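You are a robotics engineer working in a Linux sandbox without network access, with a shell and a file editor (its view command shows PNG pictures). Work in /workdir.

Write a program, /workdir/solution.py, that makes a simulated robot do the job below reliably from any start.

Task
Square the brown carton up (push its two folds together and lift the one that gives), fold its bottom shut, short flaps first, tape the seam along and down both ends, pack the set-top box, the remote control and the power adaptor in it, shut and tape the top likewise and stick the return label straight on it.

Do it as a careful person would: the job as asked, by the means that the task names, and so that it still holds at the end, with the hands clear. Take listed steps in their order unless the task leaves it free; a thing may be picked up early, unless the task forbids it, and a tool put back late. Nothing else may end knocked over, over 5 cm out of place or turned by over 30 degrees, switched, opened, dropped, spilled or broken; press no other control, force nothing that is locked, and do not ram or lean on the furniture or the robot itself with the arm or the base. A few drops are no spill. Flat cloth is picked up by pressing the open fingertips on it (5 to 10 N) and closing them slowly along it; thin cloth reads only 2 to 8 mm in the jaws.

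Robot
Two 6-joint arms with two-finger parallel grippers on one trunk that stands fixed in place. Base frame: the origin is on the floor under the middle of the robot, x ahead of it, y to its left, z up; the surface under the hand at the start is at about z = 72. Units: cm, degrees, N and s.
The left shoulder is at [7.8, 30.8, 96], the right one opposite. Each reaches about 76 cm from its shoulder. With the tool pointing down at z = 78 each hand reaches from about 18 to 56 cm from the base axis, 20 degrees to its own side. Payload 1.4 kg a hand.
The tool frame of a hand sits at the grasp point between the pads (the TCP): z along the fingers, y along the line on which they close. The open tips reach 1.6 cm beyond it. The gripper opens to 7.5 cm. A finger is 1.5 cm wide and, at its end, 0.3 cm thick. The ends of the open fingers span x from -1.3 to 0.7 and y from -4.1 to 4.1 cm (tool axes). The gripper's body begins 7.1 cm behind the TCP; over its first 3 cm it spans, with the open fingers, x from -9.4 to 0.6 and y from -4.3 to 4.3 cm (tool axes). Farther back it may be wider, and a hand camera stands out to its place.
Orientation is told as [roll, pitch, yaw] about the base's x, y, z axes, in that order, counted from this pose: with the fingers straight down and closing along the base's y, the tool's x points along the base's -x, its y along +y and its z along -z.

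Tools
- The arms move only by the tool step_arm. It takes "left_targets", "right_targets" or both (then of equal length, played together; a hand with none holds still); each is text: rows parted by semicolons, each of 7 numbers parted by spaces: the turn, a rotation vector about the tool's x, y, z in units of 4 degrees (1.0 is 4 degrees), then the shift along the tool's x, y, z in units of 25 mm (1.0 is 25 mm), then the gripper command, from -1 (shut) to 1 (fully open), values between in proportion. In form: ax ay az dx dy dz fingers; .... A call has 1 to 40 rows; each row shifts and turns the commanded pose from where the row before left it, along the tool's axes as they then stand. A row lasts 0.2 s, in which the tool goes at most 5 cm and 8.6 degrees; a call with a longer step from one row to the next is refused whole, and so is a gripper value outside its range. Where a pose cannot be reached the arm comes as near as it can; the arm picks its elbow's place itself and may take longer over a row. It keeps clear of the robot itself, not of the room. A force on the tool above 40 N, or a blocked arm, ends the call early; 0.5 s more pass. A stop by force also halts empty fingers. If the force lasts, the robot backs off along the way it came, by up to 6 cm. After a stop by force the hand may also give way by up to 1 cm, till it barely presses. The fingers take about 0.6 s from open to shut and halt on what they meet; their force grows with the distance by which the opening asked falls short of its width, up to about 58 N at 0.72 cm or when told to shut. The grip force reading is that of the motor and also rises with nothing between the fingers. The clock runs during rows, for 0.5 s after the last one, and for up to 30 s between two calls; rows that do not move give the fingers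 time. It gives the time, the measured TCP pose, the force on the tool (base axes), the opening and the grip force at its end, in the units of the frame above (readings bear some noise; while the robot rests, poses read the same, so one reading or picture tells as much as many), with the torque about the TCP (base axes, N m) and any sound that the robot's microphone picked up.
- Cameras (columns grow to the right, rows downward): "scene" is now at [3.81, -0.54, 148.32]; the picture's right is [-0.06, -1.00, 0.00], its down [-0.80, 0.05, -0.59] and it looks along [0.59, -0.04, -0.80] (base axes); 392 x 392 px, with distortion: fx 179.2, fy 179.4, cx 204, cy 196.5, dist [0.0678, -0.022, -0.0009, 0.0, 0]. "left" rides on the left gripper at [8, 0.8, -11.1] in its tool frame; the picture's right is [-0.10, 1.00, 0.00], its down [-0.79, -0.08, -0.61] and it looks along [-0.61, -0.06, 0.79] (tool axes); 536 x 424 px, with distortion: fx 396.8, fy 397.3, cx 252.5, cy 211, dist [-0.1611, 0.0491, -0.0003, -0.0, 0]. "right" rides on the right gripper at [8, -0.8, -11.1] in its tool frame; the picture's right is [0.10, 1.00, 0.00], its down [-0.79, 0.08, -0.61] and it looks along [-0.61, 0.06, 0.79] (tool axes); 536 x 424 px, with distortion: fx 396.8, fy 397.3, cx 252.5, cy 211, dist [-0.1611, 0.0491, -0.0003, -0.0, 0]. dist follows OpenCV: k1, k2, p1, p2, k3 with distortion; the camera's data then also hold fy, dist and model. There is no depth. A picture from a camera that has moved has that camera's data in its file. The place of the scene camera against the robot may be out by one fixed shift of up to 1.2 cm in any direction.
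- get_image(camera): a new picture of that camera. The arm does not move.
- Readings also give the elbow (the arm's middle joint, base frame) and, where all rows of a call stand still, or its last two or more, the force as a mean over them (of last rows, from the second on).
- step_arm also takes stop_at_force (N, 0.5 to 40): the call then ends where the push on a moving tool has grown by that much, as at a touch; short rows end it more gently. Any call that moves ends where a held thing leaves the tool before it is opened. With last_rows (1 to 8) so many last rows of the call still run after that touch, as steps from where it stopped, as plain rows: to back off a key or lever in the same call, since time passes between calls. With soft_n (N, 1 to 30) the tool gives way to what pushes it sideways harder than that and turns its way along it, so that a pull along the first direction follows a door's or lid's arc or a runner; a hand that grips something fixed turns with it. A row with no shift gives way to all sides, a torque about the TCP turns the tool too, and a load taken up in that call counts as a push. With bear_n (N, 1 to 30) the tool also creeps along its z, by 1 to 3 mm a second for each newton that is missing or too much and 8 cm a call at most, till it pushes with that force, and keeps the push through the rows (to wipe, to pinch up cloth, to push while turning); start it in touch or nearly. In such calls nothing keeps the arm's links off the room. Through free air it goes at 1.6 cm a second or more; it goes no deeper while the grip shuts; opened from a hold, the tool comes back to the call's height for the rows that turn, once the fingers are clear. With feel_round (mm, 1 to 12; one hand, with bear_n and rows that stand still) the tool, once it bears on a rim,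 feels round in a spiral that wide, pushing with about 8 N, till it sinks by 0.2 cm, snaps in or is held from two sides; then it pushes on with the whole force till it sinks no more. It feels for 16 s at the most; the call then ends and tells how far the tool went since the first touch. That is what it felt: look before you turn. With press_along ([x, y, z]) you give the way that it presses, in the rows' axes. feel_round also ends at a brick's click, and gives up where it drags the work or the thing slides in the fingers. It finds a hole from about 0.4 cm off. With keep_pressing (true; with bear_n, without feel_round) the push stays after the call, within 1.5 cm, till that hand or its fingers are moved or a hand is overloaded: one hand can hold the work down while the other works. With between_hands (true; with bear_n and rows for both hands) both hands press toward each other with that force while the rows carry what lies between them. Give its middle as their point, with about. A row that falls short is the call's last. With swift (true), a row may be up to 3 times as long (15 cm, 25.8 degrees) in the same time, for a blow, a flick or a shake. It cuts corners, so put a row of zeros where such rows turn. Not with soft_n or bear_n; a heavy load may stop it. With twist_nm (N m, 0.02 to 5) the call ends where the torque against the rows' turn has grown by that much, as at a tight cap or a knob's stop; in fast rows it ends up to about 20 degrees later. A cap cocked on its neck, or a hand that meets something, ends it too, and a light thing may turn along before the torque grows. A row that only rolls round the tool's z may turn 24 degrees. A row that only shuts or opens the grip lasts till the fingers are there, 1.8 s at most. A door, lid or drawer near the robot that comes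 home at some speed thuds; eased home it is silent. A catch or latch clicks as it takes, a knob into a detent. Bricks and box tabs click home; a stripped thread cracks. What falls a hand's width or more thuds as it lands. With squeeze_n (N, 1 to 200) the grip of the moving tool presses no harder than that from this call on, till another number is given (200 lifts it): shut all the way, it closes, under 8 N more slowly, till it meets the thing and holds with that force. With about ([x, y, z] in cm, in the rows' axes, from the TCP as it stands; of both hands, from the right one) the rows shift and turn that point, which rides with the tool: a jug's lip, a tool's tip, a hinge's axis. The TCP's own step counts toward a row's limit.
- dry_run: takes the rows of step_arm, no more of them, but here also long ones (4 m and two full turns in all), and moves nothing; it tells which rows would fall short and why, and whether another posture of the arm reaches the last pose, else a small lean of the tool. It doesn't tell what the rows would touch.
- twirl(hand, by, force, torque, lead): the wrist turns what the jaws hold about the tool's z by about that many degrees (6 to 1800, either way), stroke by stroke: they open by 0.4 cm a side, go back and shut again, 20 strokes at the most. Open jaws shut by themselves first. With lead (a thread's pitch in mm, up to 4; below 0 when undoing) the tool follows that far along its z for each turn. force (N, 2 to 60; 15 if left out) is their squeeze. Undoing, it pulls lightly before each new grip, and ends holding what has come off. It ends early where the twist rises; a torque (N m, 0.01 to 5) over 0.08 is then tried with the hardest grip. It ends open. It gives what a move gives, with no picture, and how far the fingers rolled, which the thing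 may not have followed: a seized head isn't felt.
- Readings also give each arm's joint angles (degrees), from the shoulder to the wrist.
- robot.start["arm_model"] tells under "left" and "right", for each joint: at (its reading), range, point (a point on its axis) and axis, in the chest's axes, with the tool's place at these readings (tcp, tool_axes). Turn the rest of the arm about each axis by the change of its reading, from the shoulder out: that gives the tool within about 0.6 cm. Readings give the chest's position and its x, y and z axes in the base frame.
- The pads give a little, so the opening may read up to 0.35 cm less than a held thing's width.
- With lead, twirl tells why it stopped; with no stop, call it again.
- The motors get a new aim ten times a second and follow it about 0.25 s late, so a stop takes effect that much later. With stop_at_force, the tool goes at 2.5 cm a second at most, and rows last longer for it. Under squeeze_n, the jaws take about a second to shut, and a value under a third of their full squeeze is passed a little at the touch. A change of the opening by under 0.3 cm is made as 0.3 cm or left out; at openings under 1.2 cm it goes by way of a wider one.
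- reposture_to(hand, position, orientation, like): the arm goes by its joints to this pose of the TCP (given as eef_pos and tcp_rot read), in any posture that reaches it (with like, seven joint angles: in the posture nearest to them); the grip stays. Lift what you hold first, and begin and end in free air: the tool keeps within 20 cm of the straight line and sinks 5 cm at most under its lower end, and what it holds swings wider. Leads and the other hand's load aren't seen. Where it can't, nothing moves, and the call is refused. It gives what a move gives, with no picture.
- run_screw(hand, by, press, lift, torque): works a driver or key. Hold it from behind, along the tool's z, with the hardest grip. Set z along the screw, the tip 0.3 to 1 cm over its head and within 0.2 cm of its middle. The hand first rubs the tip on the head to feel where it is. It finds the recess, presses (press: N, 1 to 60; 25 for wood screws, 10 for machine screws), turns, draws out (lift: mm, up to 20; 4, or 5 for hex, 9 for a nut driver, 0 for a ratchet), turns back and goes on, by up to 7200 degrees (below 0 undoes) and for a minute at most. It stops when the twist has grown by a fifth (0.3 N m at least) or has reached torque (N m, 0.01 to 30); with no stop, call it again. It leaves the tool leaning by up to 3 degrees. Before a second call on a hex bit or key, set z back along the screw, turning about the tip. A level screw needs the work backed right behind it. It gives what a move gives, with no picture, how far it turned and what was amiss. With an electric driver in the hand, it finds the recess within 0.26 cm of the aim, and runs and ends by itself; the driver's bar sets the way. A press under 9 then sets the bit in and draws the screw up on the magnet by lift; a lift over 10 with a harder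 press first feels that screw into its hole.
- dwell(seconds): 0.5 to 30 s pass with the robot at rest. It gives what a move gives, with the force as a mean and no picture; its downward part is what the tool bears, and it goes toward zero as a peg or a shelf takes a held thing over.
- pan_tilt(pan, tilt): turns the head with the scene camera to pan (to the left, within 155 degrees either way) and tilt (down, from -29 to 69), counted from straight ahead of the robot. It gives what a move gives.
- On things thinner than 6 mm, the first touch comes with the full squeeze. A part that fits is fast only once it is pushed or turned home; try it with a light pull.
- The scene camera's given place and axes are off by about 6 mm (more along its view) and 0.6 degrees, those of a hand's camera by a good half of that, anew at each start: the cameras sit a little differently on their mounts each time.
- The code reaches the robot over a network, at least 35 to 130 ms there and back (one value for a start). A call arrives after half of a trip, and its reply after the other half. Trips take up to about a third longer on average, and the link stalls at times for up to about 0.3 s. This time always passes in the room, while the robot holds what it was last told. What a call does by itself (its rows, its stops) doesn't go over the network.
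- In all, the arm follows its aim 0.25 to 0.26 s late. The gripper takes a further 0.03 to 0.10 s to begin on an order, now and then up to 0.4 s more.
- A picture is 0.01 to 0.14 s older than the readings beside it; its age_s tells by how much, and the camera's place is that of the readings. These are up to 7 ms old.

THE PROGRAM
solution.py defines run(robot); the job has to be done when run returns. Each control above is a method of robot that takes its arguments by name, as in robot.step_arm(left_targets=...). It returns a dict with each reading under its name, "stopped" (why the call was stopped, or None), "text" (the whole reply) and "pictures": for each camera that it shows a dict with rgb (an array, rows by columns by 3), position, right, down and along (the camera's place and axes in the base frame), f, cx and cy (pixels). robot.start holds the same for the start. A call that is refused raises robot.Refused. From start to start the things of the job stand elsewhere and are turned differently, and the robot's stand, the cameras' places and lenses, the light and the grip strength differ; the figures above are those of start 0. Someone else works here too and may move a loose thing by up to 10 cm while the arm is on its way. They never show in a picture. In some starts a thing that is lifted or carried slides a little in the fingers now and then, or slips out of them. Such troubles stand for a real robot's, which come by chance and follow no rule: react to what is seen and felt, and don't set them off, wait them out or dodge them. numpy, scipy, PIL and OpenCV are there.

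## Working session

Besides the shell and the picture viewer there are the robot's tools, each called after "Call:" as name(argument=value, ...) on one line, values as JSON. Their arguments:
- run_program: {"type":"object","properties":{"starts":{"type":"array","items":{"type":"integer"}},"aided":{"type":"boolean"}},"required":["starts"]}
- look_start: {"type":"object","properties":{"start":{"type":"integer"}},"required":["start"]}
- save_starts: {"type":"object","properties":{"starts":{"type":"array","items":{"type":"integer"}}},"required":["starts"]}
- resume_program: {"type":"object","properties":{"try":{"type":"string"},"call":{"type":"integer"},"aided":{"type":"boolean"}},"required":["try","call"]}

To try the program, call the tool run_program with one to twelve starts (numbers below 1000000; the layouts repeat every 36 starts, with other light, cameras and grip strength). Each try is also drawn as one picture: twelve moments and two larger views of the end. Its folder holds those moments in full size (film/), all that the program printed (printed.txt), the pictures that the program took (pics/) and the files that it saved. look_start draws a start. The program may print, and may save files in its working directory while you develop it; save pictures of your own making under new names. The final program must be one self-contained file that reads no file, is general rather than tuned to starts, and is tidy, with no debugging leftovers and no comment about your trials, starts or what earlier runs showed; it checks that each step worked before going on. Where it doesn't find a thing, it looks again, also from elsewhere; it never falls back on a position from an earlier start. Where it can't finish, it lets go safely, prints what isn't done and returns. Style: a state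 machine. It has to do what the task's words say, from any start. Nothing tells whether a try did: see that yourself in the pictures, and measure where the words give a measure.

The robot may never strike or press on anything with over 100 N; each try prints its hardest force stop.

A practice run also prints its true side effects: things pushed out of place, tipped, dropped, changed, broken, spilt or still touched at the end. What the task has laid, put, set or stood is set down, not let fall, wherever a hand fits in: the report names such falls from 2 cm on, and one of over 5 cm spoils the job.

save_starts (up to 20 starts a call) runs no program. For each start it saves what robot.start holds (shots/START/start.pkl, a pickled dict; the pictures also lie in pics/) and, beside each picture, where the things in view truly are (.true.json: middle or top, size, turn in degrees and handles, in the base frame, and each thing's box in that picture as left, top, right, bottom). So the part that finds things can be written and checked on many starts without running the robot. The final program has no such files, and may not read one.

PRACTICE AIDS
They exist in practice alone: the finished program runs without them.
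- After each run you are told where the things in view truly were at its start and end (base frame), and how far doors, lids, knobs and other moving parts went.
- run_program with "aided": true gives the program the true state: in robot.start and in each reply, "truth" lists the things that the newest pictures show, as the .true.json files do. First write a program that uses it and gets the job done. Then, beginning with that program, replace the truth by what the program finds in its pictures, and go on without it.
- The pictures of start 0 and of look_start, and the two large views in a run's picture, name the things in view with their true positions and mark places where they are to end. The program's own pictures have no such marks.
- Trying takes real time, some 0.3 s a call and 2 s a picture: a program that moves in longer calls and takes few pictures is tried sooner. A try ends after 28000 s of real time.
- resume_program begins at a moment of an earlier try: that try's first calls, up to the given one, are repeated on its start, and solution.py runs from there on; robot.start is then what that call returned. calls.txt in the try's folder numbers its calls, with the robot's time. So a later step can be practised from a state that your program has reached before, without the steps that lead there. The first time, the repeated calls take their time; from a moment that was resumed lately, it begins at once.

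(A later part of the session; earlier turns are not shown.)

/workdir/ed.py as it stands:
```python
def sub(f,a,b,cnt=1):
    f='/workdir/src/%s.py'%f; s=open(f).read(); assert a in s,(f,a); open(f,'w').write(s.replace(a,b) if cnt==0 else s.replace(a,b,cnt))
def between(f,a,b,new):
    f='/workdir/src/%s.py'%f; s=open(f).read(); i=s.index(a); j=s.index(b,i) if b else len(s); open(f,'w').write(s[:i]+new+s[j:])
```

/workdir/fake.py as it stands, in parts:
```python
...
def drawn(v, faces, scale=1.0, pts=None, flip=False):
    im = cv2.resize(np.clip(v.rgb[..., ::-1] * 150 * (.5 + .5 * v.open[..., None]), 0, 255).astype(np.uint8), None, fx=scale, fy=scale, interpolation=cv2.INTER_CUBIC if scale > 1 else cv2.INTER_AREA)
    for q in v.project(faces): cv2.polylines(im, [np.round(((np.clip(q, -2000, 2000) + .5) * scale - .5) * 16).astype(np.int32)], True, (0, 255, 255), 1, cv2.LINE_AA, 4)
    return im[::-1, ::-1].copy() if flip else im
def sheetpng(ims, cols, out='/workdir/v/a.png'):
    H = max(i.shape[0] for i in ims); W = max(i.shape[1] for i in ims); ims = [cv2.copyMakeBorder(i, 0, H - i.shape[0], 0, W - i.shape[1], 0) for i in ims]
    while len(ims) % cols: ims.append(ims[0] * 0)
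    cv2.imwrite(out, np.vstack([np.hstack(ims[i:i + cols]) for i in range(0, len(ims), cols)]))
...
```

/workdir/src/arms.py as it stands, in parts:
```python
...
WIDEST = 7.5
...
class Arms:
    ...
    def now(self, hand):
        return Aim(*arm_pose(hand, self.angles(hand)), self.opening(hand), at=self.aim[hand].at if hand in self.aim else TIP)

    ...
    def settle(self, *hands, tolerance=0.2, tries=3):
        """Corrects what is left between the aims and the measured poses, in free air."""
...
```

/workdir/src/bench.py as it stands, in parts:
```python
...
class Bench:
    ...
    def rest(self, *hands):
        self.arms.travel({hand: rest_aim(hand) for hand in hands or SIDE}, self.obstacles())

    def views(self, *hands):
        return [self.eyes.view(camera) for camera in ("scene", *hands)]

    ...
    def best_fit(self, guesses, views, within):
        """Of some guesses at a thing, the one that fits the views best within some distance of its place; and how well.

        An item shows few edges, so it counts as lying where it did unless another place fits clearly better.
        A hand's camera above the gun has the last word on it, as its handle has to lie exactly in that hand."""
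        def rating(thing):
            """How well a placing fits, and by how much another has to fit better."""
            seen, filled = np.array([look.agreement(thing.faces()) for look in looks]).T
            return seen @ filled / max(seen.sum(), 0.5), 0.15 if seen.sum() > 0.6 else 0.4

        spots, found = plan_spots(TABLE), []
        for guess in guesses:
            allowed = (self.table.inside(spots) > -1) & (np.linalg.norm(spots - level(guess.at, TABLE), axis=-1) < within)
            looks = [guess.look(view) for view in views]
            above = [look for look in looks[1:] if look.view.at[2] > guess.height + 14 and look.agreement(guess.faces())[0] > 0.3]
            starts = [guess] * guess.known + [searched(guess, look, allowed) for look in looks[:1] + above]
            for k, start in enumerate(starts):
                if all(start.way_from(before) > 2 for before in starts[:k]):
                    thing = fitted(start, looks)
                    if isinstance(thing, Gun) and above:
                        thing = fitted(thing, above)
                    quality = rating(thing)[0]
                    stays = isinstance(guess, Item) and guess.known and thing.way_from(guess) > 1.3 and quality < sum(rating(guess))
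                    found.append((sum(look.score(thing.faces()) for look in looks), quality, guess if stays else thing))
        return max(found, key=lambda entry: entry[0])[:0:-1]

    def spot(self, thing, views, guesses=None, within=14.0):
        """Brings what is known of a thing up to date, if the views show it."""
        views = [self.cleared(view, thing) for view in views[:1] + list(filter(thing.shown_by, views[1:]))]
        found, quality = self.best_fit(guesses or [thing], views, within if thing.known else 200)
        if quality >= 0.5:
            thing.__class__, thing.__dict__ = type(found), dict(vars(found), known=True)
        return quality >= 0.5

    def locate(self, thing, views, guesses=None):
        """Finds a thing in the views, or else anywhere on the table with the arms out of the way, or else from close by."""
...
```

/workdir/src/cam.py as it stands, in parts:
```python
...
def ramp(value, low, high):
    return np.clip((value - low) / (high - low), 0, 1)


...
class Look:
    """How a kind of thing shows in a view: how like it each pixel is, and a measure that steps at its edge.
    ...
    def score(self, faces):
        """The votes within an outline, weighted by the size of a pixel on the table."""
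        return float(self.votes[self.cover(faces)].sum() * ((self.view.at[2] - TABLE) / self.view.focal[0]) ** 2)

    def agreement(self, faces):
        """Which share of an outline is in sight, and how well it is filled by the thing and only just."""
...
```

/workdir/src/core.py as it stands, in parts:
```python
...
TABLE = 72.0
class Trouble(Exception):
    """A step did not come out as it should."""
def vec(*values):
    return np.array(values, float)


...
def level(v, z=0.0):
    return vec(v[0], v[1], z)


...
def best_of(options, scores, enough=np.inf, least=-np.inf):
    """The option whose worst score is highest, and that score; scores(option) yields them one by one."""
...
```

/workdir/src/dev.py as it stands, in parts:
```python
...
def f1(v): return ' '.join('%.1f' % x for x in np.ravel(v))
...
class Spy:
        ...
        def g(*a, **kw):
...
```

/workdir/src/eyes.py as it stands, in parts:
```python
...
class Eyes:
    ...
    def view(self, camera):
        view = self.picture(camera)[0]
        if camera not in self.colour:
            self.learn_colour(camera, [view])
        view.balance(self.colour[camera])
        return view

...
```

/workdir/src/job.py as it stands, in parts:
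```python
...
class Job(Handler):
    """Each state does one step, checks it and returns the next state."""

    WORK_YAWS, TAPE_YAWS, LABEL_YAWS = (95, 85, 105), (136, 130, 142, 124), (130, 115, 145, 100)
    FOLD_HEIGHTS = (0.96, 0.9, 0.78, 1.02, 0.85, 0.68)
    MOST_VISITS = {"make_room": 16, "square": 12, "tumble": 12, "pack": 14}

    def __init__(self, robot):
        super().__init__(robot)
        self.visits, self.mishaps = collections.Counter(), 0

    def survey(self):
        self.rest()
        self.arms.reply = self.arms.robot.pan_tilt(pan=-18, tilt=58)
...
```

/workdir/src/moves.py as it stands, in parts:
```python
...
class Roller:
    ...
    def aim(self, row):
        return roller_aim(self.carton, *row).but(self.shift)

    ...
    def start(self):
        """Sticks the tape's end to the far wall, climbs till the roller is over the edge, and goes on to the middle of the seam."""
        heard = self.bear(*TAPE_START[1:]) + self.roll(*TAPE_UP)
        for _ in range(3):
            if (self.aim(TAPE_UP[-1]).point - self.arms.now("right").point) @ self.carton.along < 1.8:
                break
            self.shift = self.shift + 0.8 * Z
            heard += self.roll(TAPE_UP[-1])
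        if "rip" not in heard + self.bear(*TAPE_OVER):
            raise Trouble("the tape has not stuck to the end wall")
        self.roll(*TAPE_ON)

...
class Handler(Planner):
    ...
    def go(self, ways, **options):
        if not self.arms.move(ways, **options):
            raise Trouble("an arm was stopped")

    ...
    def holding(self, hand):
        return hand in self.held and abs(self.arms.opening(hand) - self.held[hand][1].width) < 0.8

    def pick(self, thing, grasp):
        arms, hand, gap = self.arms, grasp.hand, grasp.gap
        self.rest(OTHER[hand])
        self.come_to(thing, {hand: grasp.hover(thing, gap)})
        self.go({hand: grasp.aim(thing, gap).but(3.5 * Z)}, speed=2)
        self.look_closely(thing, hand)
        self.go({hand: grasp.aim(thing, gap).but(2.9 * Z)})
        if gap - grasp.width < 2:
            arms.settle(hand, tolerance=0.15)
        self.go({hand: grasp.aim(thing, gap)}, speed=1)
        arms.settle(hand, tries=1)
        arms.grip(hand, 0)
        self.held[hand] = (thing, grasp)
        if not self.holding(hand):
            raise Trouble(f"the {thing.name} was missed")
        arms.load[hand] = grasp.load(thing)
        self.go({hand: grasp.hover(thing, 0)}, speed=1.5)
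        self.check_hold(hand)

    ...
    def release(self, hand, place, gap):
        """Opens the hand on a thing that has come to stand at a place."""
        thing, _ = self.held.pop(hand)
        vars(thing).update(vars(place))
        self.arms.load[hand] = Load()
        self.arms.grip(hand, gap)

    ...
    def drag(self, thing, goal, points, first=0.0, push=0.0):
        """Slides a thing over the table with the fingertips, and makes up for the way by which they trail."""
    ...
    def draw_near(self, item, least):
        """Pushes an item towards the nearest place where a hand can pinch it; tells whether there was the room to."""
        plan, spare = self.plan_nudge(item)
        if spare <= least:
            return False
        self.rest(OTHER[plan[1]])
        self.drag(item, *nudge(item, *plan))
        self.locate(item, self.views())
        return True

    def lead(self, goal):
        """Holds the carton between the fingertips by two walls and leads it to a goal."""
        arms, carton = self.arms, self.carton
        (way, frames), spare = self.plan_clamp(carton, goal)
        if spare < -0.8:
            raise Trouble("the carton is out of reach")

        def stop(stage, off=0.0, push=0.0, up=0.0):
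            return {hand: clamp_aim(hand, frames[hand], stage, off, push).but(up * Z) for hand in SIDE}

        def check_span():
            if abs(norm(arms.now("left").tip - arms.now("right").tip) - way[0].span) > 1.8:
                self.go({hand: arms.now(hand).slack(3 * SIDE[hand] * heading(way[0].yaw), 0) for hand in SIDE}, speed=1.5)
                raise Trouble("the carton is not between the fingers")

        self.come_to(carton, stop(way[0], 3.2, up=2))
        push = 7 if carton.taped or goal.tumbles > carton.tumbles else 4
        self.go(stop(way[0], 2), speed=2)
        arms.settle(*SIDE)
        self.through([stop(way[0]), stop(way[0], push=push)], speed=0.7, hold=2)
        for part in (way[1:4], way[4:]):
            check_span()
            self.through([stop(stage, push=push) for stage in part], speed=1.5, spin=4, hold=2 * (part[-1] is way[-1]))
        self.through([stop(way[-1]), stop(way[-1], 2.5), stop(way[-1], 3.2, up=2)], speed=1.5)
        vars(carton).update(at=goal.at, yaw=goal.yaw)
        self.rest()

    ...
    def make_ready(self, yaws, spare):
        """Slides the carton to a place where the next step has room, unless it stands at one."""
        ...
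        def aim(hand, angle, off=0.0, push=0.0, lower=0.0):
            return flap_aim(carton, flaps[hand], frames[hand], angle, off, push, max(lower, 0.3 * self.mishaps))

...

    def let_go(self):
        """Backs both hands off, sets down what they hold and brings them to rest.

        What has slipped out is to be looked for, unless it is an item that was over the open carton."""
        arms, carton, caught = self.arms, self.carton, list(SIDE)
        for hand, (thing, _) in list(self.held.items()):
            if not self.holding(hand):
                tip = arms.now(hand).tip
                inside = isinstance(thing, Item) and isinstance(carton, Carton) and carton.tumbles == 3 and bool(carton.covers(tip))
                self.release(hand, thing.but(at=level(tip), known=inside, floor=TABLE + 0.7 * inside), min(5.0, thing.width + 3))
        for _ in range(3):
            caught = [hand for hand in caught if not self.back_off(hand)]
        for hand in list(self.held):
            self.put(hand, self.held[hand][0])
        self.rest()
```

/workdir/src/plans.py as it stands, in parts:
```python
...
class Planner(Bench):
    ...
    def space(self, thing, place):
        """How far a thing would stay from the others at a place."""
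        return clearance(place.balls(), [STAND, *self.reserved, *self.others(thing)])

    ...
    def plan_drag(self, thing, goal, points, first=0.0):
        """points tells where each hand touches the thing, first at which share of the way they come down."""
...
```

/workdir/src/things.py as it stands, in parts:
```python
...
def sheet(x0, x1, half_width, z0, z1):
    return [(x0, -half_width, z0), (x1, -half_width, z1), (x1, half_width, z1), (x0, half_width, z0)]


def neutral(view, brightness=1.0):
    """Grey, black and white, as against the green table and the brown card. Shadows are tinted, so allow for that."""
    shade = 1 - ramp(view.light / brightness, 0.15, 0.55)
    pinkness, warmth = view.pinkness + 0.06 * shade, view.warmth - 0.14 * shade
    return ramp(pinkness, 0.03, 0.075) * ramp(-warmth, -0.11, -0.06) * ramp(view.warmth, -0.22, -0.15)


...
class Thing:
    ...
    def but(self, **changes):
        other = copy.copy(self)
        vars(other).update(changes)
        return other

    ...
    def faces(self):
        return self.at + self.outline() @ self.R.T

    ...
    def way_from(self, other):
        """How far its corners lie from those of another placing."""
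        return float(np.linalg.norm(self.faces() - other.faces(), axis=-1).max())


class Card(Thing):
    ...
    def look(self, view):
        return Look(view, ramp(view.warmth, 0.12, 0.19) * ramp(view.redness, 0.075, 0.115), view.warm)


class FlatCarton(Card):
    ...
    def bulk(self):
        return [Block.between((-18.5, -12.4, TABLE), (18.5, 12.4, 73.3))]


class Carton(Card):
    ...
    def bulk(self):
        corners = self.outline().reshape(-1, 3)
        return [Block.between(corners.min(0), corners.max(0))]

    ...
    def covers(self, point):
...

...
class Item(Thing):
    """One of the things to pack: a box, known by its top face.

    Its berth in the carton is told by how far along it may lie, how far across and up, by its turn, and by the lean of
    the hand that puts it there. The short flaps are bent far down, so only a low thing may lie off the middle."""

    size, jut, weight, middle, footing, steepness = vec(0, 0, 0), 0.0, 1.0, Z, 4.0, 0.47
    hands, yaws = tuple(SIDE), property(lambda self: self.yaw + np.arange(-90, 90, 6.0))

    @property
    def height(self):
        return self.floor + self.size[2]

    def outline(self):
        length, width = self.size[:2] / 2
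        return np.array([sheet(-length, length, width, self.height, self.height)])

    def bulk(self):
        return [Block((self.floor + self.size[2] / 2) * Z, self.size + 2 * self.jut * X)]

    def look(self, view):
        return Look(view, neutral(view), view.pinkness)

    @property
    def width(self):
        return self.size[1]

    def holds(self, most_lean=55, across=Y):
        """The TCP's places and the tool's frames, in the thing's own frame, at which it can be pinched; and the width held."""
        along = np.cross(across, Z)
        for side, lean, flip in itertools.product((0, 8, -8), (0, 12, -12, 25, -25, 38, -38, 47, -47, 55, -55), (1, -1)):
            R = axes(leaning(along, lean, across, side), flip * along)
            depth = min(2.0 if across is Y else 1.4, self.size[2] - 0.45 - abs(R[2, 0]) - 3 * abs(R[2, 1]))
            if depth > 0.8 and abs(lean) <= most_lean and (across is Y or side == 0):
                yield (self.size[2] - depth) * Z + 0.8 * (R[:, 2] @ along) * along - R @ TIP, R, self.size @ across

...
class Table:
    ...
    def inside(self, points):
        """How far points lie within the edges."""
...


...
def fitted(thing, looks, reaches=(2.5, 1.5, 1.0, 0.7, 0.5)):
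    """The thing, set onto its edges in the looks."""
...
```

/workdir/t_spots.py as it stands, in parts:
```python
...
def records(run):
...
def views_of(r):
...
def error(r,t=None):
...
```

View /workdir/v/a.png

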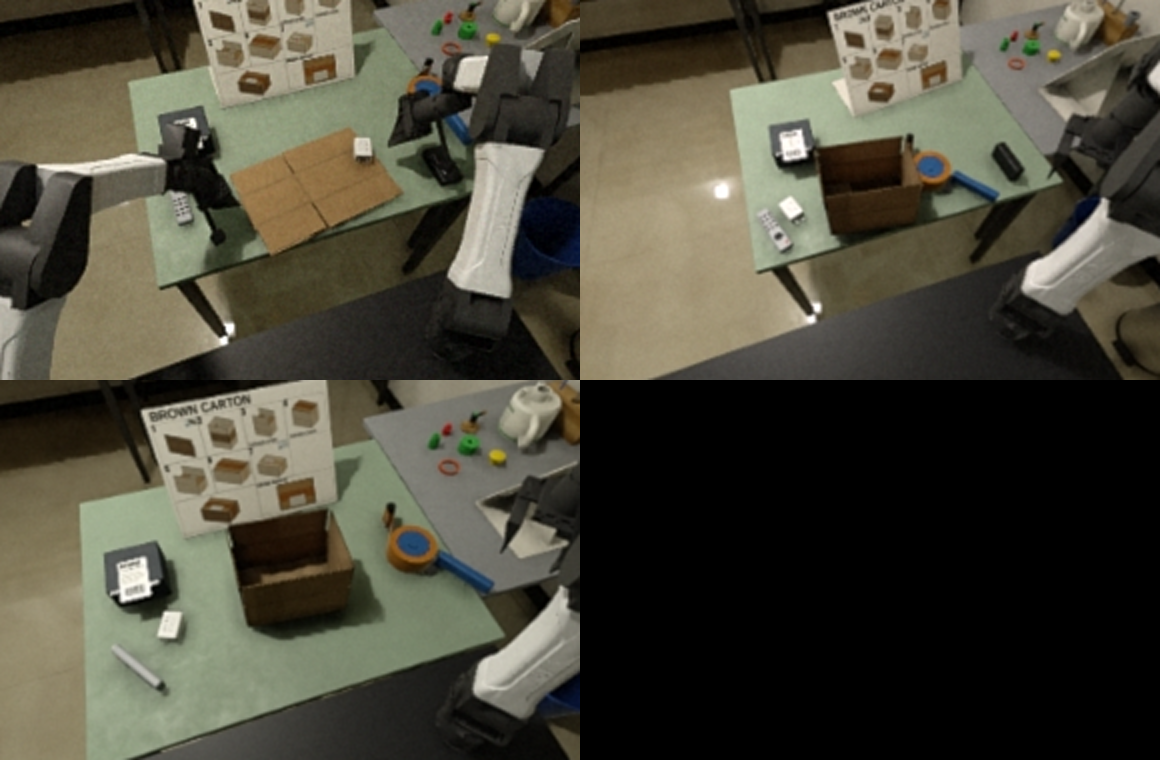

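```bash
cd /workdir && sed -n 82,165p src/cam.py; sed -n 1,78p src/things.py; cat > t_x.py <<'EOF'
from t_spots import *
R=list(records('169_start21')); ims=[]
for k in (94,95):
    r=R[k]; vs=views_of(r); g=r['guesses'][0]; looks=[g.look(v) for v in vs]
    j=fitted(g,looks); h=fitted(g,looks[1:]); s=fitted(g,looks[:1])
    print(k,'guess',f1(error(r,g)),'joint',f1(error(r,j)),'hand',f1(error(r,h)),'scene',f1(error(r,s)),[f1(100*np.array(l.agreement(t.faces()))) for t in (g,j) for l in looks], 'way',j.way_from(g))
    ims+= [drawn(vs[0],np.r_[g.faces(),j.faces()],3)[450:790,750:1176],drawn(vs[1],np.r_[g.faces(),j.faces()],1.3)]
sheetpng(ims,2)
EOF
python t_x.py
```

```text
def sample(image, pixels):
    pixels = pixels.astype(np.float32)
    return cv2.remap(image.astype(np.float32), pixels[..., 0], pixels[..., 1], cv2.INTER_LINEAR)


class Look:
    """How a kind of thing shows in a view: how like it each pixel is, and a measure that steps at its edge.

    If only its first few faces are sure to look so, the others count neither for nor against it."""

    def __init__(self, view, likeness, contrast, sure=None):
        self.view, self.likeness, self.contrast, self.sure = view, likeness.astype(np.float32), contrast, sure
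        self.votes = np.where(view.open, 2 * self.likeness - 1, 0).astype(np.float32)

    def cover(self, faces):
        return self.view.shape(self.view.project(faces[:self.sure]))

    def score(self, faces):
        """The votes within an outline, weighted by the size of a pixel on the table."""
        return float(self.votes[self.cover(faces)].sum() * ((self.view.at[2] - TABLE) / self.view.focal[0]) ** 2)

    def agreement(self, faces):
        """Which share of an outline is in sight, and how well it is filled by the thing and only just."""
        inside, whole = self.cover(faces), self.view.shape(self.view.project(faces))
        width = 2 * max(2, round(0.08 * math.sqrt(inside.sum()))) + 1
        ring = (cv2.dilate(inside.astype(np.uint8), np.ones((width, width))) > 0) & ~whole & self.view.open
        seen = inside & self.view.open
        filled = self.likeness[seen].sum() / (seen.sum() + self.likeness[ring].sum() + 1)
        return seen.sum() / (inside.sum() + 1), float(filled)

    def edges(self, faces, reach, shares):
        """For points on the outline of faces (camera axes): which are usable, their normals and the edge's pixels."""
        view = self.view
        points = edge_points(faces, shares)
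        pixels = view.pixels(points)
        along = view.pixels(points + 0.01 * (np.roll(faces, -1, 1) - faces)[:, :, None]) - pixels
        normals = along[..., ::-1] * (1, -1) / (np.linalg.norm(along, axis=-1, keepdims=True) + 1e-9)
        inward = view.pixels(points + 0.01 * (faces.mean(1)[:, None, None] - points)) - pixels
        normals *= -np.sign((normals * inward).sum(-1, keepdims=True))
        pixels, normals = pixels.reshape(-1, 2), normals.reshape(-1, 2)
        usable = ~pierces(view.rays(pixels + 0.3 * normals), faces) & (points[..., 2].ravel() > 3)
        usable[len(faces[:self.sure]) * 4 * len(shares):] = False
        offsets = np.arange(-reach - 3, reach + 3.1, 0.5)
        lines = pixels[:, None] + offsets[:, None] * normals[:, None]
        like, contrast, seen = (sample(image, lines) for image in (self.likeness, self.contrast, view.open))
        window = lambda image, a, b: sum(image[:, 6 + k:len(offsets) - 6 + k] for k in range(a, b + 1)) / (b - a + 1)
        step = np.maximum(window(contrast, -3, -1) - window(contrast, 1, 3), 0)
        gate = ramp(window(like, -6, -2) - window(like, 2, 6), 0.15, 0.6) * (window(seen, -6, 6) > 0.99)
        strength = step * gate / (1 + (offsets[6:-6] / reach) ** 2)
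        peak = strength.argmax(1)
        near = np.abs(np.arange(strength.shape[1]) - peak[:, None]) <= 3
        found = (near * step ** 3 * offsets[6:-6]).sum(1) / ((near * step ** 3).sum(1) + 1e-12)
        usable &= (gate[np.arange(len(peak)), peak] > 0.5) & (strength.max(1) > 0.01) & (seen[:, len(offsets) // 2] > 0.99)
        return usable, normals[usable], (pixels + found[:, None] * normals)[usable]


def edge_points(faces, shares):
    return faces[:, :, None] + shares[:, None] * (np.roll(faces, -1, 1) - faces)[:, :, None]


def pierces(rays, faces):
    """Whether rays from the origin go through any of the parallelograms."""
    frames = np.stack([faces[:, 0], faces[:, 1] - faces[:, 0], faces[:, 3] - faces[:, 0]], -1)
    k = np.einsum("fij,nj->nfi", np.linalg.pinv(frames), rays)
    return ((k[..., 1:] > 0) & (k[..., 1:] < k[..., :1])).all(-1).any(1)


def fit_edges(looks, model, spread, reaches, noise):
    """Fits numbers, each about 0 with its spread, so that the outlines of model(numbers) lie on the looks' edges.

    The model gives faces in each camera's axes. Reach and noise are in cm at the thing. Edge points of a look that
    face the same way share their weight. Returns the numbers and, for each look, how many edge points agree."""
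    spread, shares = np.asarray(spread, float), np.linspace(0.06, 0.94, 9)
    x = np.zeros(len(spread))
    for reach in reaches:
        faces = model(x * spread)
        scales = [look.view.focal[0] / max(8, np.median(f[..., 2])) for look, f in zip(looks, faces)]
        edges = [look.edges(f, max(2, round(reach * scale)), shares) for look, f, scale in zip(looks, faces, scales)]

        def misses(x):
            return [((look.view.pixels(edge_points(f, shares).reshape(-1, 3)[usable]) - target) * normals).sum(1) / scale
                    for look, f, scale, (usable, normals, target) in zip(looks, model(x * spread), scales, edges)]


# ---------------------------------------------------------------- the things of the job

def sheet(x0, x1, half_width, z0, z1):
    return [(x0, -half_width, z0), (x1, -half_width, z1), (x1, half_width, z1), (x0, half_width, z0)]


def neutral(view, brightness=1.0):
    """Grey, black and white, as against the green table and the brown card. Shadows are tinted, so allow for that."""
    shade = 1 - ramp(view.light / brightness, 0.15, 0.55)
    pinkness, warmth = view.pinkness + 0.06 * shade, view.warmth - 0.14 * shade
    return ramp(pinkness, 0.03, 0.075) * ramp(-warmth, -0.11, -0.06) * ramp(view.warmth, -0.22, -0.15)


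def white_look(view, point):
    """Printed white near a point, lit or in shadow: neutral and about as bright as the brightest thing close by."""
    def square(size):
        return np.ones((2 * round(0.5 * size * view.focal[0] / norm(point - view.at)) + 1,) * 2)

    light = cv2.morphologyEx(view.light, cv2.MORPH_CLOSE, square(0.8))
    likeness = neutral(view, 1.7) * ramp(light / (cv2.dilate(light, square(2.5)) + 0.01), 0.6, 0.8) * ramp(light, 0.55, 0.8)
    return Look(view, likeness, np.log(light + 0.1) + 3 * view.pinkness)


class Thing:
    """A thing on the table: where it stands, its outline and bulk in its own frame, and how it looks."""

    name, yaws, spread = "", range(0, 180, 6), (2.0, 2.0, 8.0)
    height, floor, footing, shows, steepness = TABLE, TABLE, 6.0, True, -1.0

    def __init__(self, at=(50, -15, 0), yaw=0.0):
        self.at, self.yaw, self.known = level(at), yaw, False

    @property
    def R(self):
        return turn(Z, self.yaw)

    def but(self, **changes):
        other = copy.copy(self)
        vars(other).update(changes)
        return other

    def shifted(self, numbers):
        """A copy, changed by the numbers of a fit."""
        return self.but(at=self.at + level(numbers), yaw=self.yaw + numbers[2])

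    def outline(self):
        return np.concatenate([block.faces() for block in self.bulk()])

    def faces(self):
        return self.at + self.outline() @ self.R.T

    def shown_by(self, view):
        """Whether a view looks down steeply enough for the outline to hold."""
        return unit(view.at - level(self.at, self.height))[2] > self.steepness

    def blocks(self):
        return [block.placed(self.at, self.R) for block in self.bulk()]

    def surroundings(self):
        return [Block(block.centre, block.size + 4, block.R) for block in self.blocks()]

    def balls(self, step=3.0):
        return np.concatenate([block.balls(step) for block in self.blocks()])

    def towards(self, other, share):
        return self.but(at=self.at + share * (other.at - self.at), yaw=self.yaw + share * (other.yaw - self.yaw))

    def way_from(self, other):
        """How far its corners lie from those of another placing."""
        return float(np.linalg.norm(self.faces() - other.faces(), axis=-1).max())


class Card(Thing):
    name = "carton"

    def look(self, view):
94 guess 0.3 0.5 2.6 joint 0.4 -0.5 -1.5 hand 0.4 -0.5 -0.4 scene 0.6 1.0 5.5 ['69.5 59.9', '100.0 65.9', '62.8 57.4', '100.0 87.6'] way 1.4489014632427233
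95 guess 0.3 0.5 2.6 joint 0.5 -0.5 -0.4 hand 0.5 -0.5 -0.2 scene 0.6 0.3 3.1 ['49.7 63.6', '100.0 66.2', '48.9 60.9', '98.9 87.5'] way 1.3873190504740034
```

View /workdir/v/a.png

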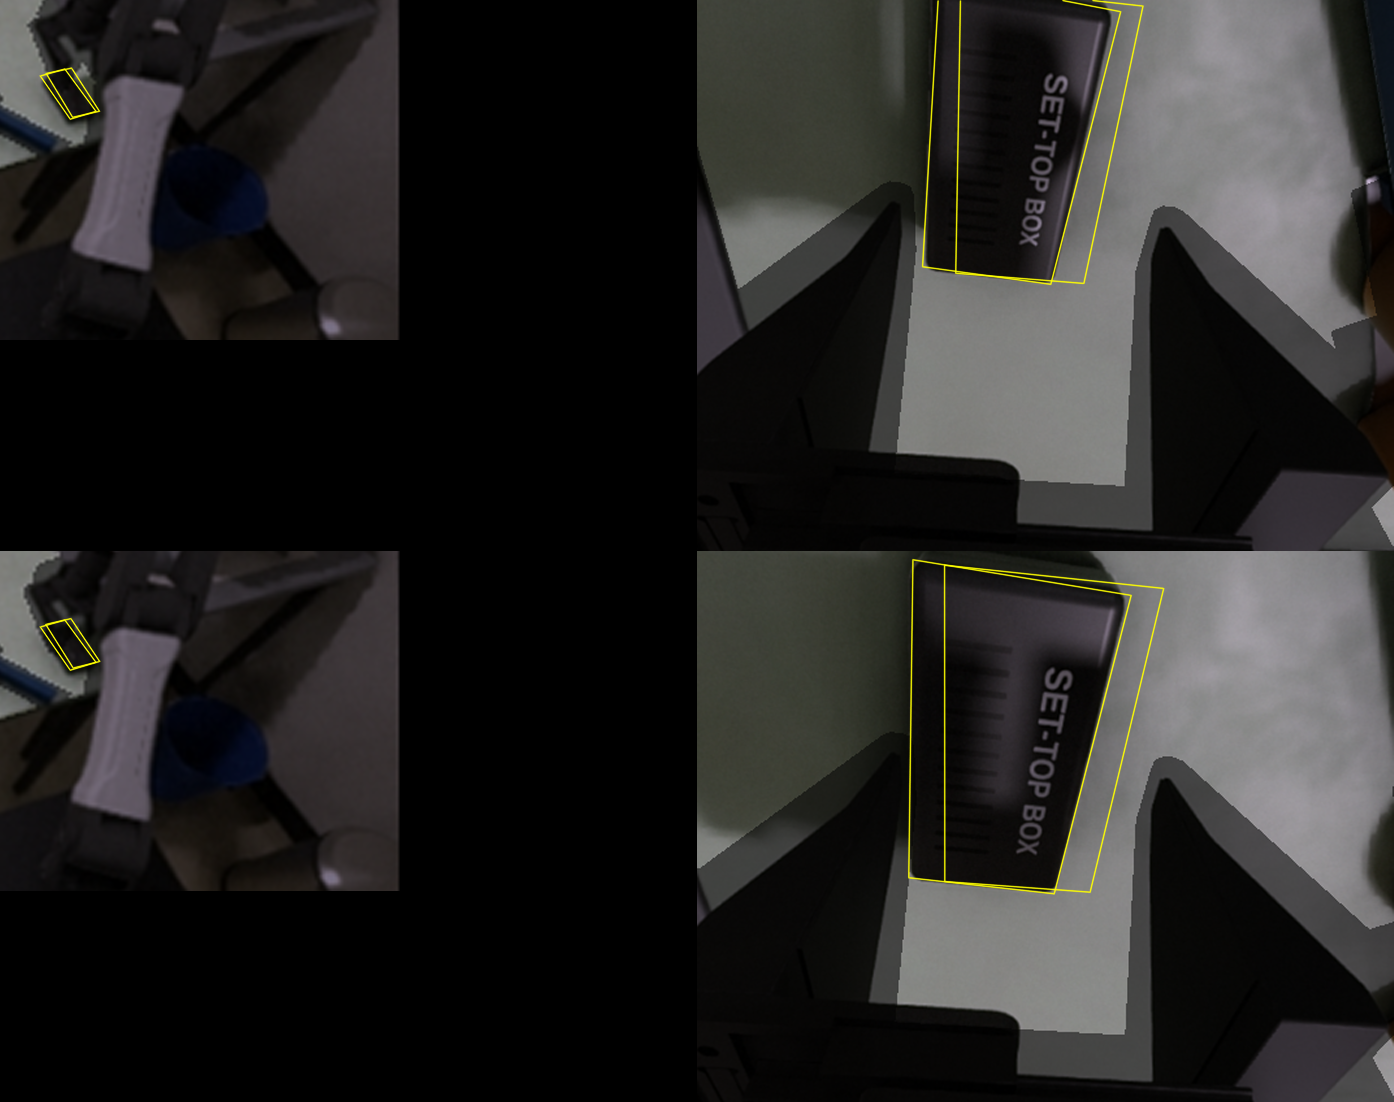

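```bash
cd /workdir && cat > /tmp/e.py <<'EOF'
from ed import *
sub('bench',"""        def rating(thing):
            \"\"\"How well a placing fits, and by how much another has to fit better.\"\"\"
            seen, filled = np.array([look.agreement(thing.faces()) for look in looks]).T
            return seen @ filled / max(seen.sum(), 0.5), 0.15 if seen.sum() > 0.6 else 0.4
""","""        def rating(thing, looks):
            \"\"\"How well a placing fits, and by how much another has to fit better.\"\"\"
            seen, filled = np.array([look.agreement(thing.faces()) for look in looks]).T
            return seen @ filled / max(seen.sum(), 0.5), 0.15 if seen.sum() > 0.6 else 0.4

        def stays(guess, thing):
            close = [look for look in looks[1:] if look.agreement(guess.faces())[0] > 0.6]
            return thing.way_from(guess) > 1.3 and rating(thing, close or looks)[0] < sum(rating(guess, close or looks)) - 0.1 * bool(close)
""")
sub('bench',"""                    quality = rating(thing)[0]
                    stays = isinstance(guess, Item) and guess.known and thing.way_from(guess) > 1.3 and quality < sum(rating(guess))
                    found.append((sum(look.score(thing.faces()) for look in looks), quality, guess if stays else thing))""",
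"""                    kept = isinstance(guess, Item) and guess.known and stays(guess, thing)
                    found.append((sum(look.score(thing.faces()) for look in looks), rating(thing, looks)[0], guess if kept else thing))""")
sub('bench',"found, quality = self.best_fit(guesses or [thing], views","found, quality = self.best_fit(guesses or thing.guesses(), views")
sub('things',"""    def outline(self):
        return np.concatenate([block.faces() for block in self.bulk()])
""","""    def guesses(self):
        return [self]

    def outline(self):
        return np.concatenate([block.faces() for block in self.bulk()])
""")
sub('things',"""    size, jut, weight, middle, footing, steepness = vec(0, 0, 0), 0.0, 1.0, Z, 4.0, 0.47
    hands, yaws = tuple(SIDE), property(lambda self: self.yaw + np.arange(-90, 90, 6.0))

    @property
    def height(self):
        return self.floor + self.size[2]

    def outline(self):
        length, width = self.size[:2] / 2
        return np.array([sheet(-length, length, width, self.height, self.height)])
""","""    size, jut, weight, middle, footing, steepness = vec(0, 0, 0), 0.0, 1.0, Z, 4.0, 0.47
    hands, upset = tuple(SIDE), False
    yaws = property(lambda self: self.yaw + np.arange(-90, 90, 6.0))
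    height = property(lambda self: self.floor + self.size[2])
    width = property(lambda self: self.size[1])
    on_edge = property(lambda self: self.size[2] > 1.6 * self.width)

    def rolled(self):
        \"\"\"The item after a quarter turn about its length.\"\"\"
        return self.but(size=self.size[[0, 2, 1]])

    def guesses(self):
        return [self, self.rolled()] if self.upset and not self.known else [self]

    def outline(self):
        length, width = self.size[:2] / 2
        return super().outline() if self.on_edge else np.array([sheet(-length, length, width, self.height, self.height)])
""")
sub('things',"""    @property
    def width(self):
        return self.size[1]

    def holds(self, most_lean""","""    def holds(self, most_lean""")
sub('things',"""    def look(self, view):
        return Look(view, neutral(view, 1.7) * ramp(view.light, 0.3, 0.4)""","""    def guesses(self):
        return [self]

    def look(self, view):
        return Look(view, neutral(view, 1.7) * ramp(view.light, 0.3, 0.4)""")
sub('moves',"""        self.go({hand: grasp.aim(thing, gap)}, speed=1)
        arms.settle(hand, tries=1)
""","""        self.go({hand: grasp.aim(thing, gap)}, speed=1)
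        if arms.now(hand).tip[2] - arms.aim[hand].tip[2] > 1.2 + 0.3 * self.mishaps:
            raise Trouble(f"a finger has come down on the {thing.name}")
        arms.settle(hand, tries=1)
""")
sub('moves',"""    def lead(self, goal):""","""    def topple(self, item):
        \"\"\"Tips over an item that stands on edge, by a push near its top.\"\"\"
        def spares(push):
            yield min(self.space(item, push[0]), self.table.inside(push[0].at) - 4)
            yield self.plan_drag(item, *push)[1]

        pushes = [(item.but(at=item.at + 4 * side * item.R[:, 1]), {hand: vec(0, -side * (item.width / 2 + 0.8), -1)}, -0.7)
                  for hand in SIDE for side in (1, -1)]
        self.drag(item, *best_of(pushes, spares, 1.0)[0])
        vars(item).update(vars(item.rolled()))

    def lead(self, goal):""")
between('moves','''    def let_go(self):''','''        for _ in range(3):
            caught''','''    def give_up_hold(self, hand):
        """Opens a hand that has lost its thing or gripped it wrongly.

        The thing is to be looked for, unless it is an item that was over the open carton or is felt to lie on its other side."""
        carton, thing, tip, opening = self.carton, self.held[hand][0], self.arms.now(hand).tip, self.arms.opening(hand)
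        place = thing.but(at=level(tip), known=False, upset=True)
        if isinstance(thing, Item) and isinstance(carton, Carton) and carton.tumbles == 3 and carton.covers(tip):
            place = place.but(known=True, floor=TABLE + 0.7)
        elif isinstance(thing, Item) and abs(opening - thing.size[2] + 0.1) < 0.5:
            place = thing.rolled()
        self.release(hand, place, float(np.clip(opening + 2, 5, WIDEST)))

    def let_go(self):
        """Backs both hands off, sets down what they hold and brings them to rest."""
        caught = list(SIDE)
        for hand in [hand for hand in self.held if not self.holding(hand)]:
            self.give_up_hold(hand)
''')
sub('job',"""        self.locate(item, self.views())
        self.make_ready(self.WORK_YAWS, self.packing_room)""","""        self.locate(item, self.views())
        if item.on_edge:
            self.topple(item)
            return self.pack
        self.make_ready(self.WORK_YAWS, self.packing_room)""")
sub('job','"pack": 14','"pack": 20')
EOF
python - < /tmp/e.py; tail -32 src/moves.py; cat off.py | head -12; cat > t_x.py <<'EOF'
from t_spots import *
import sys
if sys.argv[1]=='edge':
  for run,nm,ks in (('169_start21','set-top',(8,17,93,97,100)),('169_start34','remote',(9,65,69,79,84))):
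    R=list(records(run))
    for k in ks:
        r=R[k]; b=object.__new__(Bench); b.table=r['table']; g=r['guesses'][0].but(known=False,upset=True); vs=views_of(r)
        o=[]
        for gs in ([g],[g.rolled()],g.guesses()):
            t,q=b.best_fit(gs,vs,200); o.append('%s e[%s] q%.2f s%.0f'%(t.on_edge,f1(error(r,t)),q,t.look(vs[0]).score(t.faces())))
        print(run[-2:],k,*o,sep=' | ')
  R=list(records('169_start34'))
  for k in (71,72,76,77,81,82):
    r=R[k]; b=object.__new__(Bench); b.table=r['table']; g=r['guesses'][0].rolled(); t,q=b.best_fit([g],views_of(r),14); print(k,f1(error(r,t)),q)
else:
  for run in sys.argv[1:]:
    for k,r in enumerate(records(run)):
      g=r['guesses'][0]
      if isinstance(g,Item) and len(r['views'])==2 and error(r) is not None and r['found'].way_from(g)==0:
        b=object.__new__(Bench); b.table=r['table']; t,q=b.best_fit([g],views_of(r),r['within'])
        print(run[-2:],k,g.name[:3],'old',f1(error(r)),'new',f1(error(r,t)),'q%.2f'%q)
EOF
(OMP_NUM_THREADS=1 python t_x.py edge > /tmp/a.txt 2>&1 & OMP_NUM_THREADS=1 python t_x.py $(cd runs; ls -d 168* 169* 166*) > /tmp/b.txt 2>&1; wait); cat /tmp/a.txt /tmp/b.txt
```

```text
        return min(reached.values()) == 90

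    def back_off(self, hand):
        """Draws a hand back or up, whichever gives it more room; tells whether it is clear then."""
        arms = self.arms
        aim = arms.aim[hand] = arms.now(hand).but(gap=arms.gap[hand])
        ways = [aim.but(7 * unit(Z - share * aim.R[:, 2])) for share in (1, 0, 5)] + [aim.but(up * Z) for up in (3, 0)]
        way, spare = best_of(ways, lambda way: [room(hand, way, self.obstacles())], 1.0)
        return arms.move({hand: way}, speed=1.5) and spare > 0

    def give_up_hold(self, hand):
        """Opens a hand that has lost its thing or gripped it wrongly.

        The thing is to be looked for, unless it is an item that was over the open carton or is felt to lie on its other side."""
        carton, thing, tip, opening = self.carton, self.held[hand][0], self.arms.now(hand).tip, self.arms.opening(hand)
        place = thing.but(at=level(tip), known=False, upset=True)
        if isinstance(thing, Item) and isinstance(carton, Carton) and carton.tumbles == 3 and carton.covers(tip):
            place = place.but(known=True, floor=TABLE + 0.7)
        elif isinstance(thing, Item) and abs(opening - thing.size[2] + 0.1) < 0.5:
            place = thing.rolled()
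        self.release(hand, place, float(np.clip(opening + 2, 5, WIDEST)))

    def let_go(self):
        """Backs both hands off, sets down what they hold and brings them to rest."""
        caught = list(SIDE)
        for hand in [hand for hand in self.held if not self.holding(hand)]:
            self.give_up_hold(hand)
        for _ in range(3):
            caught = [hand for hand in caught if not self.back_off(hand)]
        for hand in list(self.held):
            self.put(hand, self.held[hand][0])
        self.rest()
import pickle,json,glob,sys,os
for _f in open('/workdir/parts').read().split()+['dev']: exec(compile(open(f'/workdir/src/{_f}.py').read(),f'src/{_f}.py','exec'))
def truth(s):
    T={}
    for c in('scene','left','right'):
        for t in json.load(open(f'/workdir/shots/{s}/pics/000_{c}.true.json'))['things']: T[t['name']]=t
    return T
def loadview(f):
    p=json.load(open(f[:-4]+'.json'));p['rgb']=cv2.imread(f)[...,::-1].copy();return View(p)
21 | 8 | False e[-0.4 -0.0 1.9] q0.67 s18 | True e[0.7 0.2 -11.9] q0.61 s17 | False e[-0.4 -0.0 1.9] q0.67 s18
21 | 17 | False e[0.1 0.6 -2.9] q0.64 s11 | True e[-0.3 0.8 -14.0] q0.51 s2 | False e[0.1 0.6 -2.9] q0.64 s11
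21 | 93 | False e[0.3 0.5 1.6] q0.59 s7 | True e[-0.4 0.9 -10.5] q0.46 s-4 | False e[0.3 0.5 1.6] q0.59 s7
21 | 97 | False e[34.3 50.4 29.6] q0.00 s-5 | True e[-60.1 19.1 77.6] q0.00 s-0 | True e[-60.1 19.1 77.6] q0.00 s-0
21 | 100 | False e[34.3 50.4 29.6] q0.01 s-4 | True e[-60.1 19.1 77.6] q0.00 s-0 | True e[-60.1 19.1 77.6] q0.00 s-0
34 | 9 | False e[-1.0 -0.4 -0.4] q0.86 s49 | True e[-0.8 -0.4 0.1] q0.86 s49 | False e[-1.0 -0.4 -0.4] q0.86 s49
34 | 65 | False e[0.2 -0.3 -0.5] q0.86 s49 | True e[0.3 -0.3 0.3] q0.86 s49 | False e[0.2 -0.3 -0.5] q0.86 s49
34 | 69 | False e[0.7 -1.2 -2.5] q0.52 s3 | True e[1.6 -0.4 -2.4] q0.72 s19 | True e[1.6 -0.4 -2.4] q0.72 s19
34 | 79 | False e[0.8 -1.2 -0.4] q0.52 s4 | True e[1.7 -0.2 -1.1] q0.75 s21 | True e[1.7 -0.2 -1.1] q0.75 s21
34 | 84 | False e[0.8 -1.2 -0.5] q0.49 s1 | True e[1.6 -0.2 -1.2] q0.73 s20 | True e[1.6 -0.2 -1.2] q0.73 s20
71 1.2 0.3 4.7 0.6931705153894061
72 1.0 0.3 6.2 0.6498981235661809
76 -0.7 -0.0 -4.4 0.5988425176783275
77 -0.4 0.7 -8.2 0.5723839583278435
81 -0.3 0.9 0.0 0.7874685113049916
82 -0.5 0.8 -0.3 0.874284553918789
17 15 set old 1.6 0.2 1.8 new 1.6 0.2 1.8 q0.68
20 23 pow old 0.7 7.8 -1.0 new 0.7 7.8 -1.0 q0.03
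20 27 pow old 1.0 1.3 19.0 new 1.0 1.3 19.0 q0.26
21 34 pow old -0.9 0.4 -3.2 new 0.1 1.4 -4.1 q0.88
24 65 rem old -2.3 0.1 1.8 new -1.2 0.6 4.2 q0.82
29 75 pow old -2.4 4.3 0.4 new -2.4 4.3 0.4 q0.00
20 19 pow old 0.6 6.6 -0.9 new 0.6 6.6 -0.9 q0.04
20 23 pow old 0.9 0.9 14.3 new 0.9 0.9 14.3 q0.76
21 94 set old 0.3 0.5 2.6 new 0.4 -0.5 -1.5 q0.76
21 95 set old 0.3 0.5 2.6 new 0.5 -0.5 -0.4 q0.79
30 62 set old -0.6 -0.0 0.0 new -0.6 -0.0 0.0 q0.79
31 67 pow old -0.8 -0.1 0.5 new -0.8 -0.1 0.5 q0.43
32 16 pow old 0.8 -0.1 1.0 new 0.4 -0.1 88.6 q0.87
34 77 rem old -0.4 0.7 -8.2 new -0.4 0.7 -8.2 q0.51
```

```bash
cd /workdir && cat > t_x.py <<'EOF'
from t_spots import *
ims=[]
r=list(records('169_start21'))[97]; v=views_of(r)[0]; g=r['guesses'][0].rolled(); l=g.look(v)
print(l.agreement(g.faces()))
ims+=[drawn(v,g.faces(),4)[560:900,1000:1400], cv2.cvtColor(cv2.resize((l.likeness*255).astype(np.uint8),None,fx=4,fy=4),cv2.COLOR_GRAY2BGR)[560:900,1000:1400]]
for run,k in (('169_start32',16),('169_start20',23),('168_start21',34),('168_start24',65)):
    r=list(records(run))[k]; g=r['guesses'][0]; vs=views_of(r); b=object.__new__(Bench); b.table=r['table']; t,q=b.best_fit([g.but(known=False)],vs,14); f=fitted(g,[g.look(v) for v in vs]); l=g.look(vs[1])
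    print(run,k,[ (f1(error(r,x)),f1(100*np.array(l.agreement(x.faces())))) for x in (g,f,t)])
    ims.append(drawn(vs[1],np.r_[g.faces()[:1],t.faces()[:1]],0.8))
sheetpng(ims,3)
EOF
python t_x.py; grep -n "^def searched" -A22 src/*.py | cut -d- -f3-
```

```text
(np.float64(0.9957983193277311), 0.21591410917394302)
169_start32 16 [('0.8 -0.1 1.0', '100.0 79.1'), ('1.2 1.4 0.7', '100.0 96.1'), ('0.4 -0.1 88.6', '100.0 88.2')]
169_start20 23 [('0.9 0.9 14.3', '53.1 66.0'), ('1.5 0.9 13.1', '52.3 67.6'), ('1.4 0.0 39.2', '47.6 71.7')]
168_start21 34 [('-0.9 0.4 -3.2', '88.5 70.8'), ('0.1 1.4 -4.1', '97.3 91.6'), ('-0.1 1.5 -6.7', '97.8 90.9')]
168_start24 65 [('-2.3 0.1 1.8', '100.0 69.4'), ('-1.2 0.6 4.2', '100.0 85.8'), ('-1.2 0.6 4.2', '100.0 85.7')]
src/things.py:366:def searched(thing, look, allowed):
    """The thing at the place on the table where it fits a look best."""
    for _ in range(2):
        turned = {yaw: (thing.at, thing.shifted((0, 0, yaw - thing.yaw)).faces()[:look.sure]) for yaw in thing.yaws}
        at, yaw = search_plan(look, turned, thing.height, allowed)
        thing = thing.shifted((*(at - thing.at)[:2], yaw - thing.yaw))
    return thing
```

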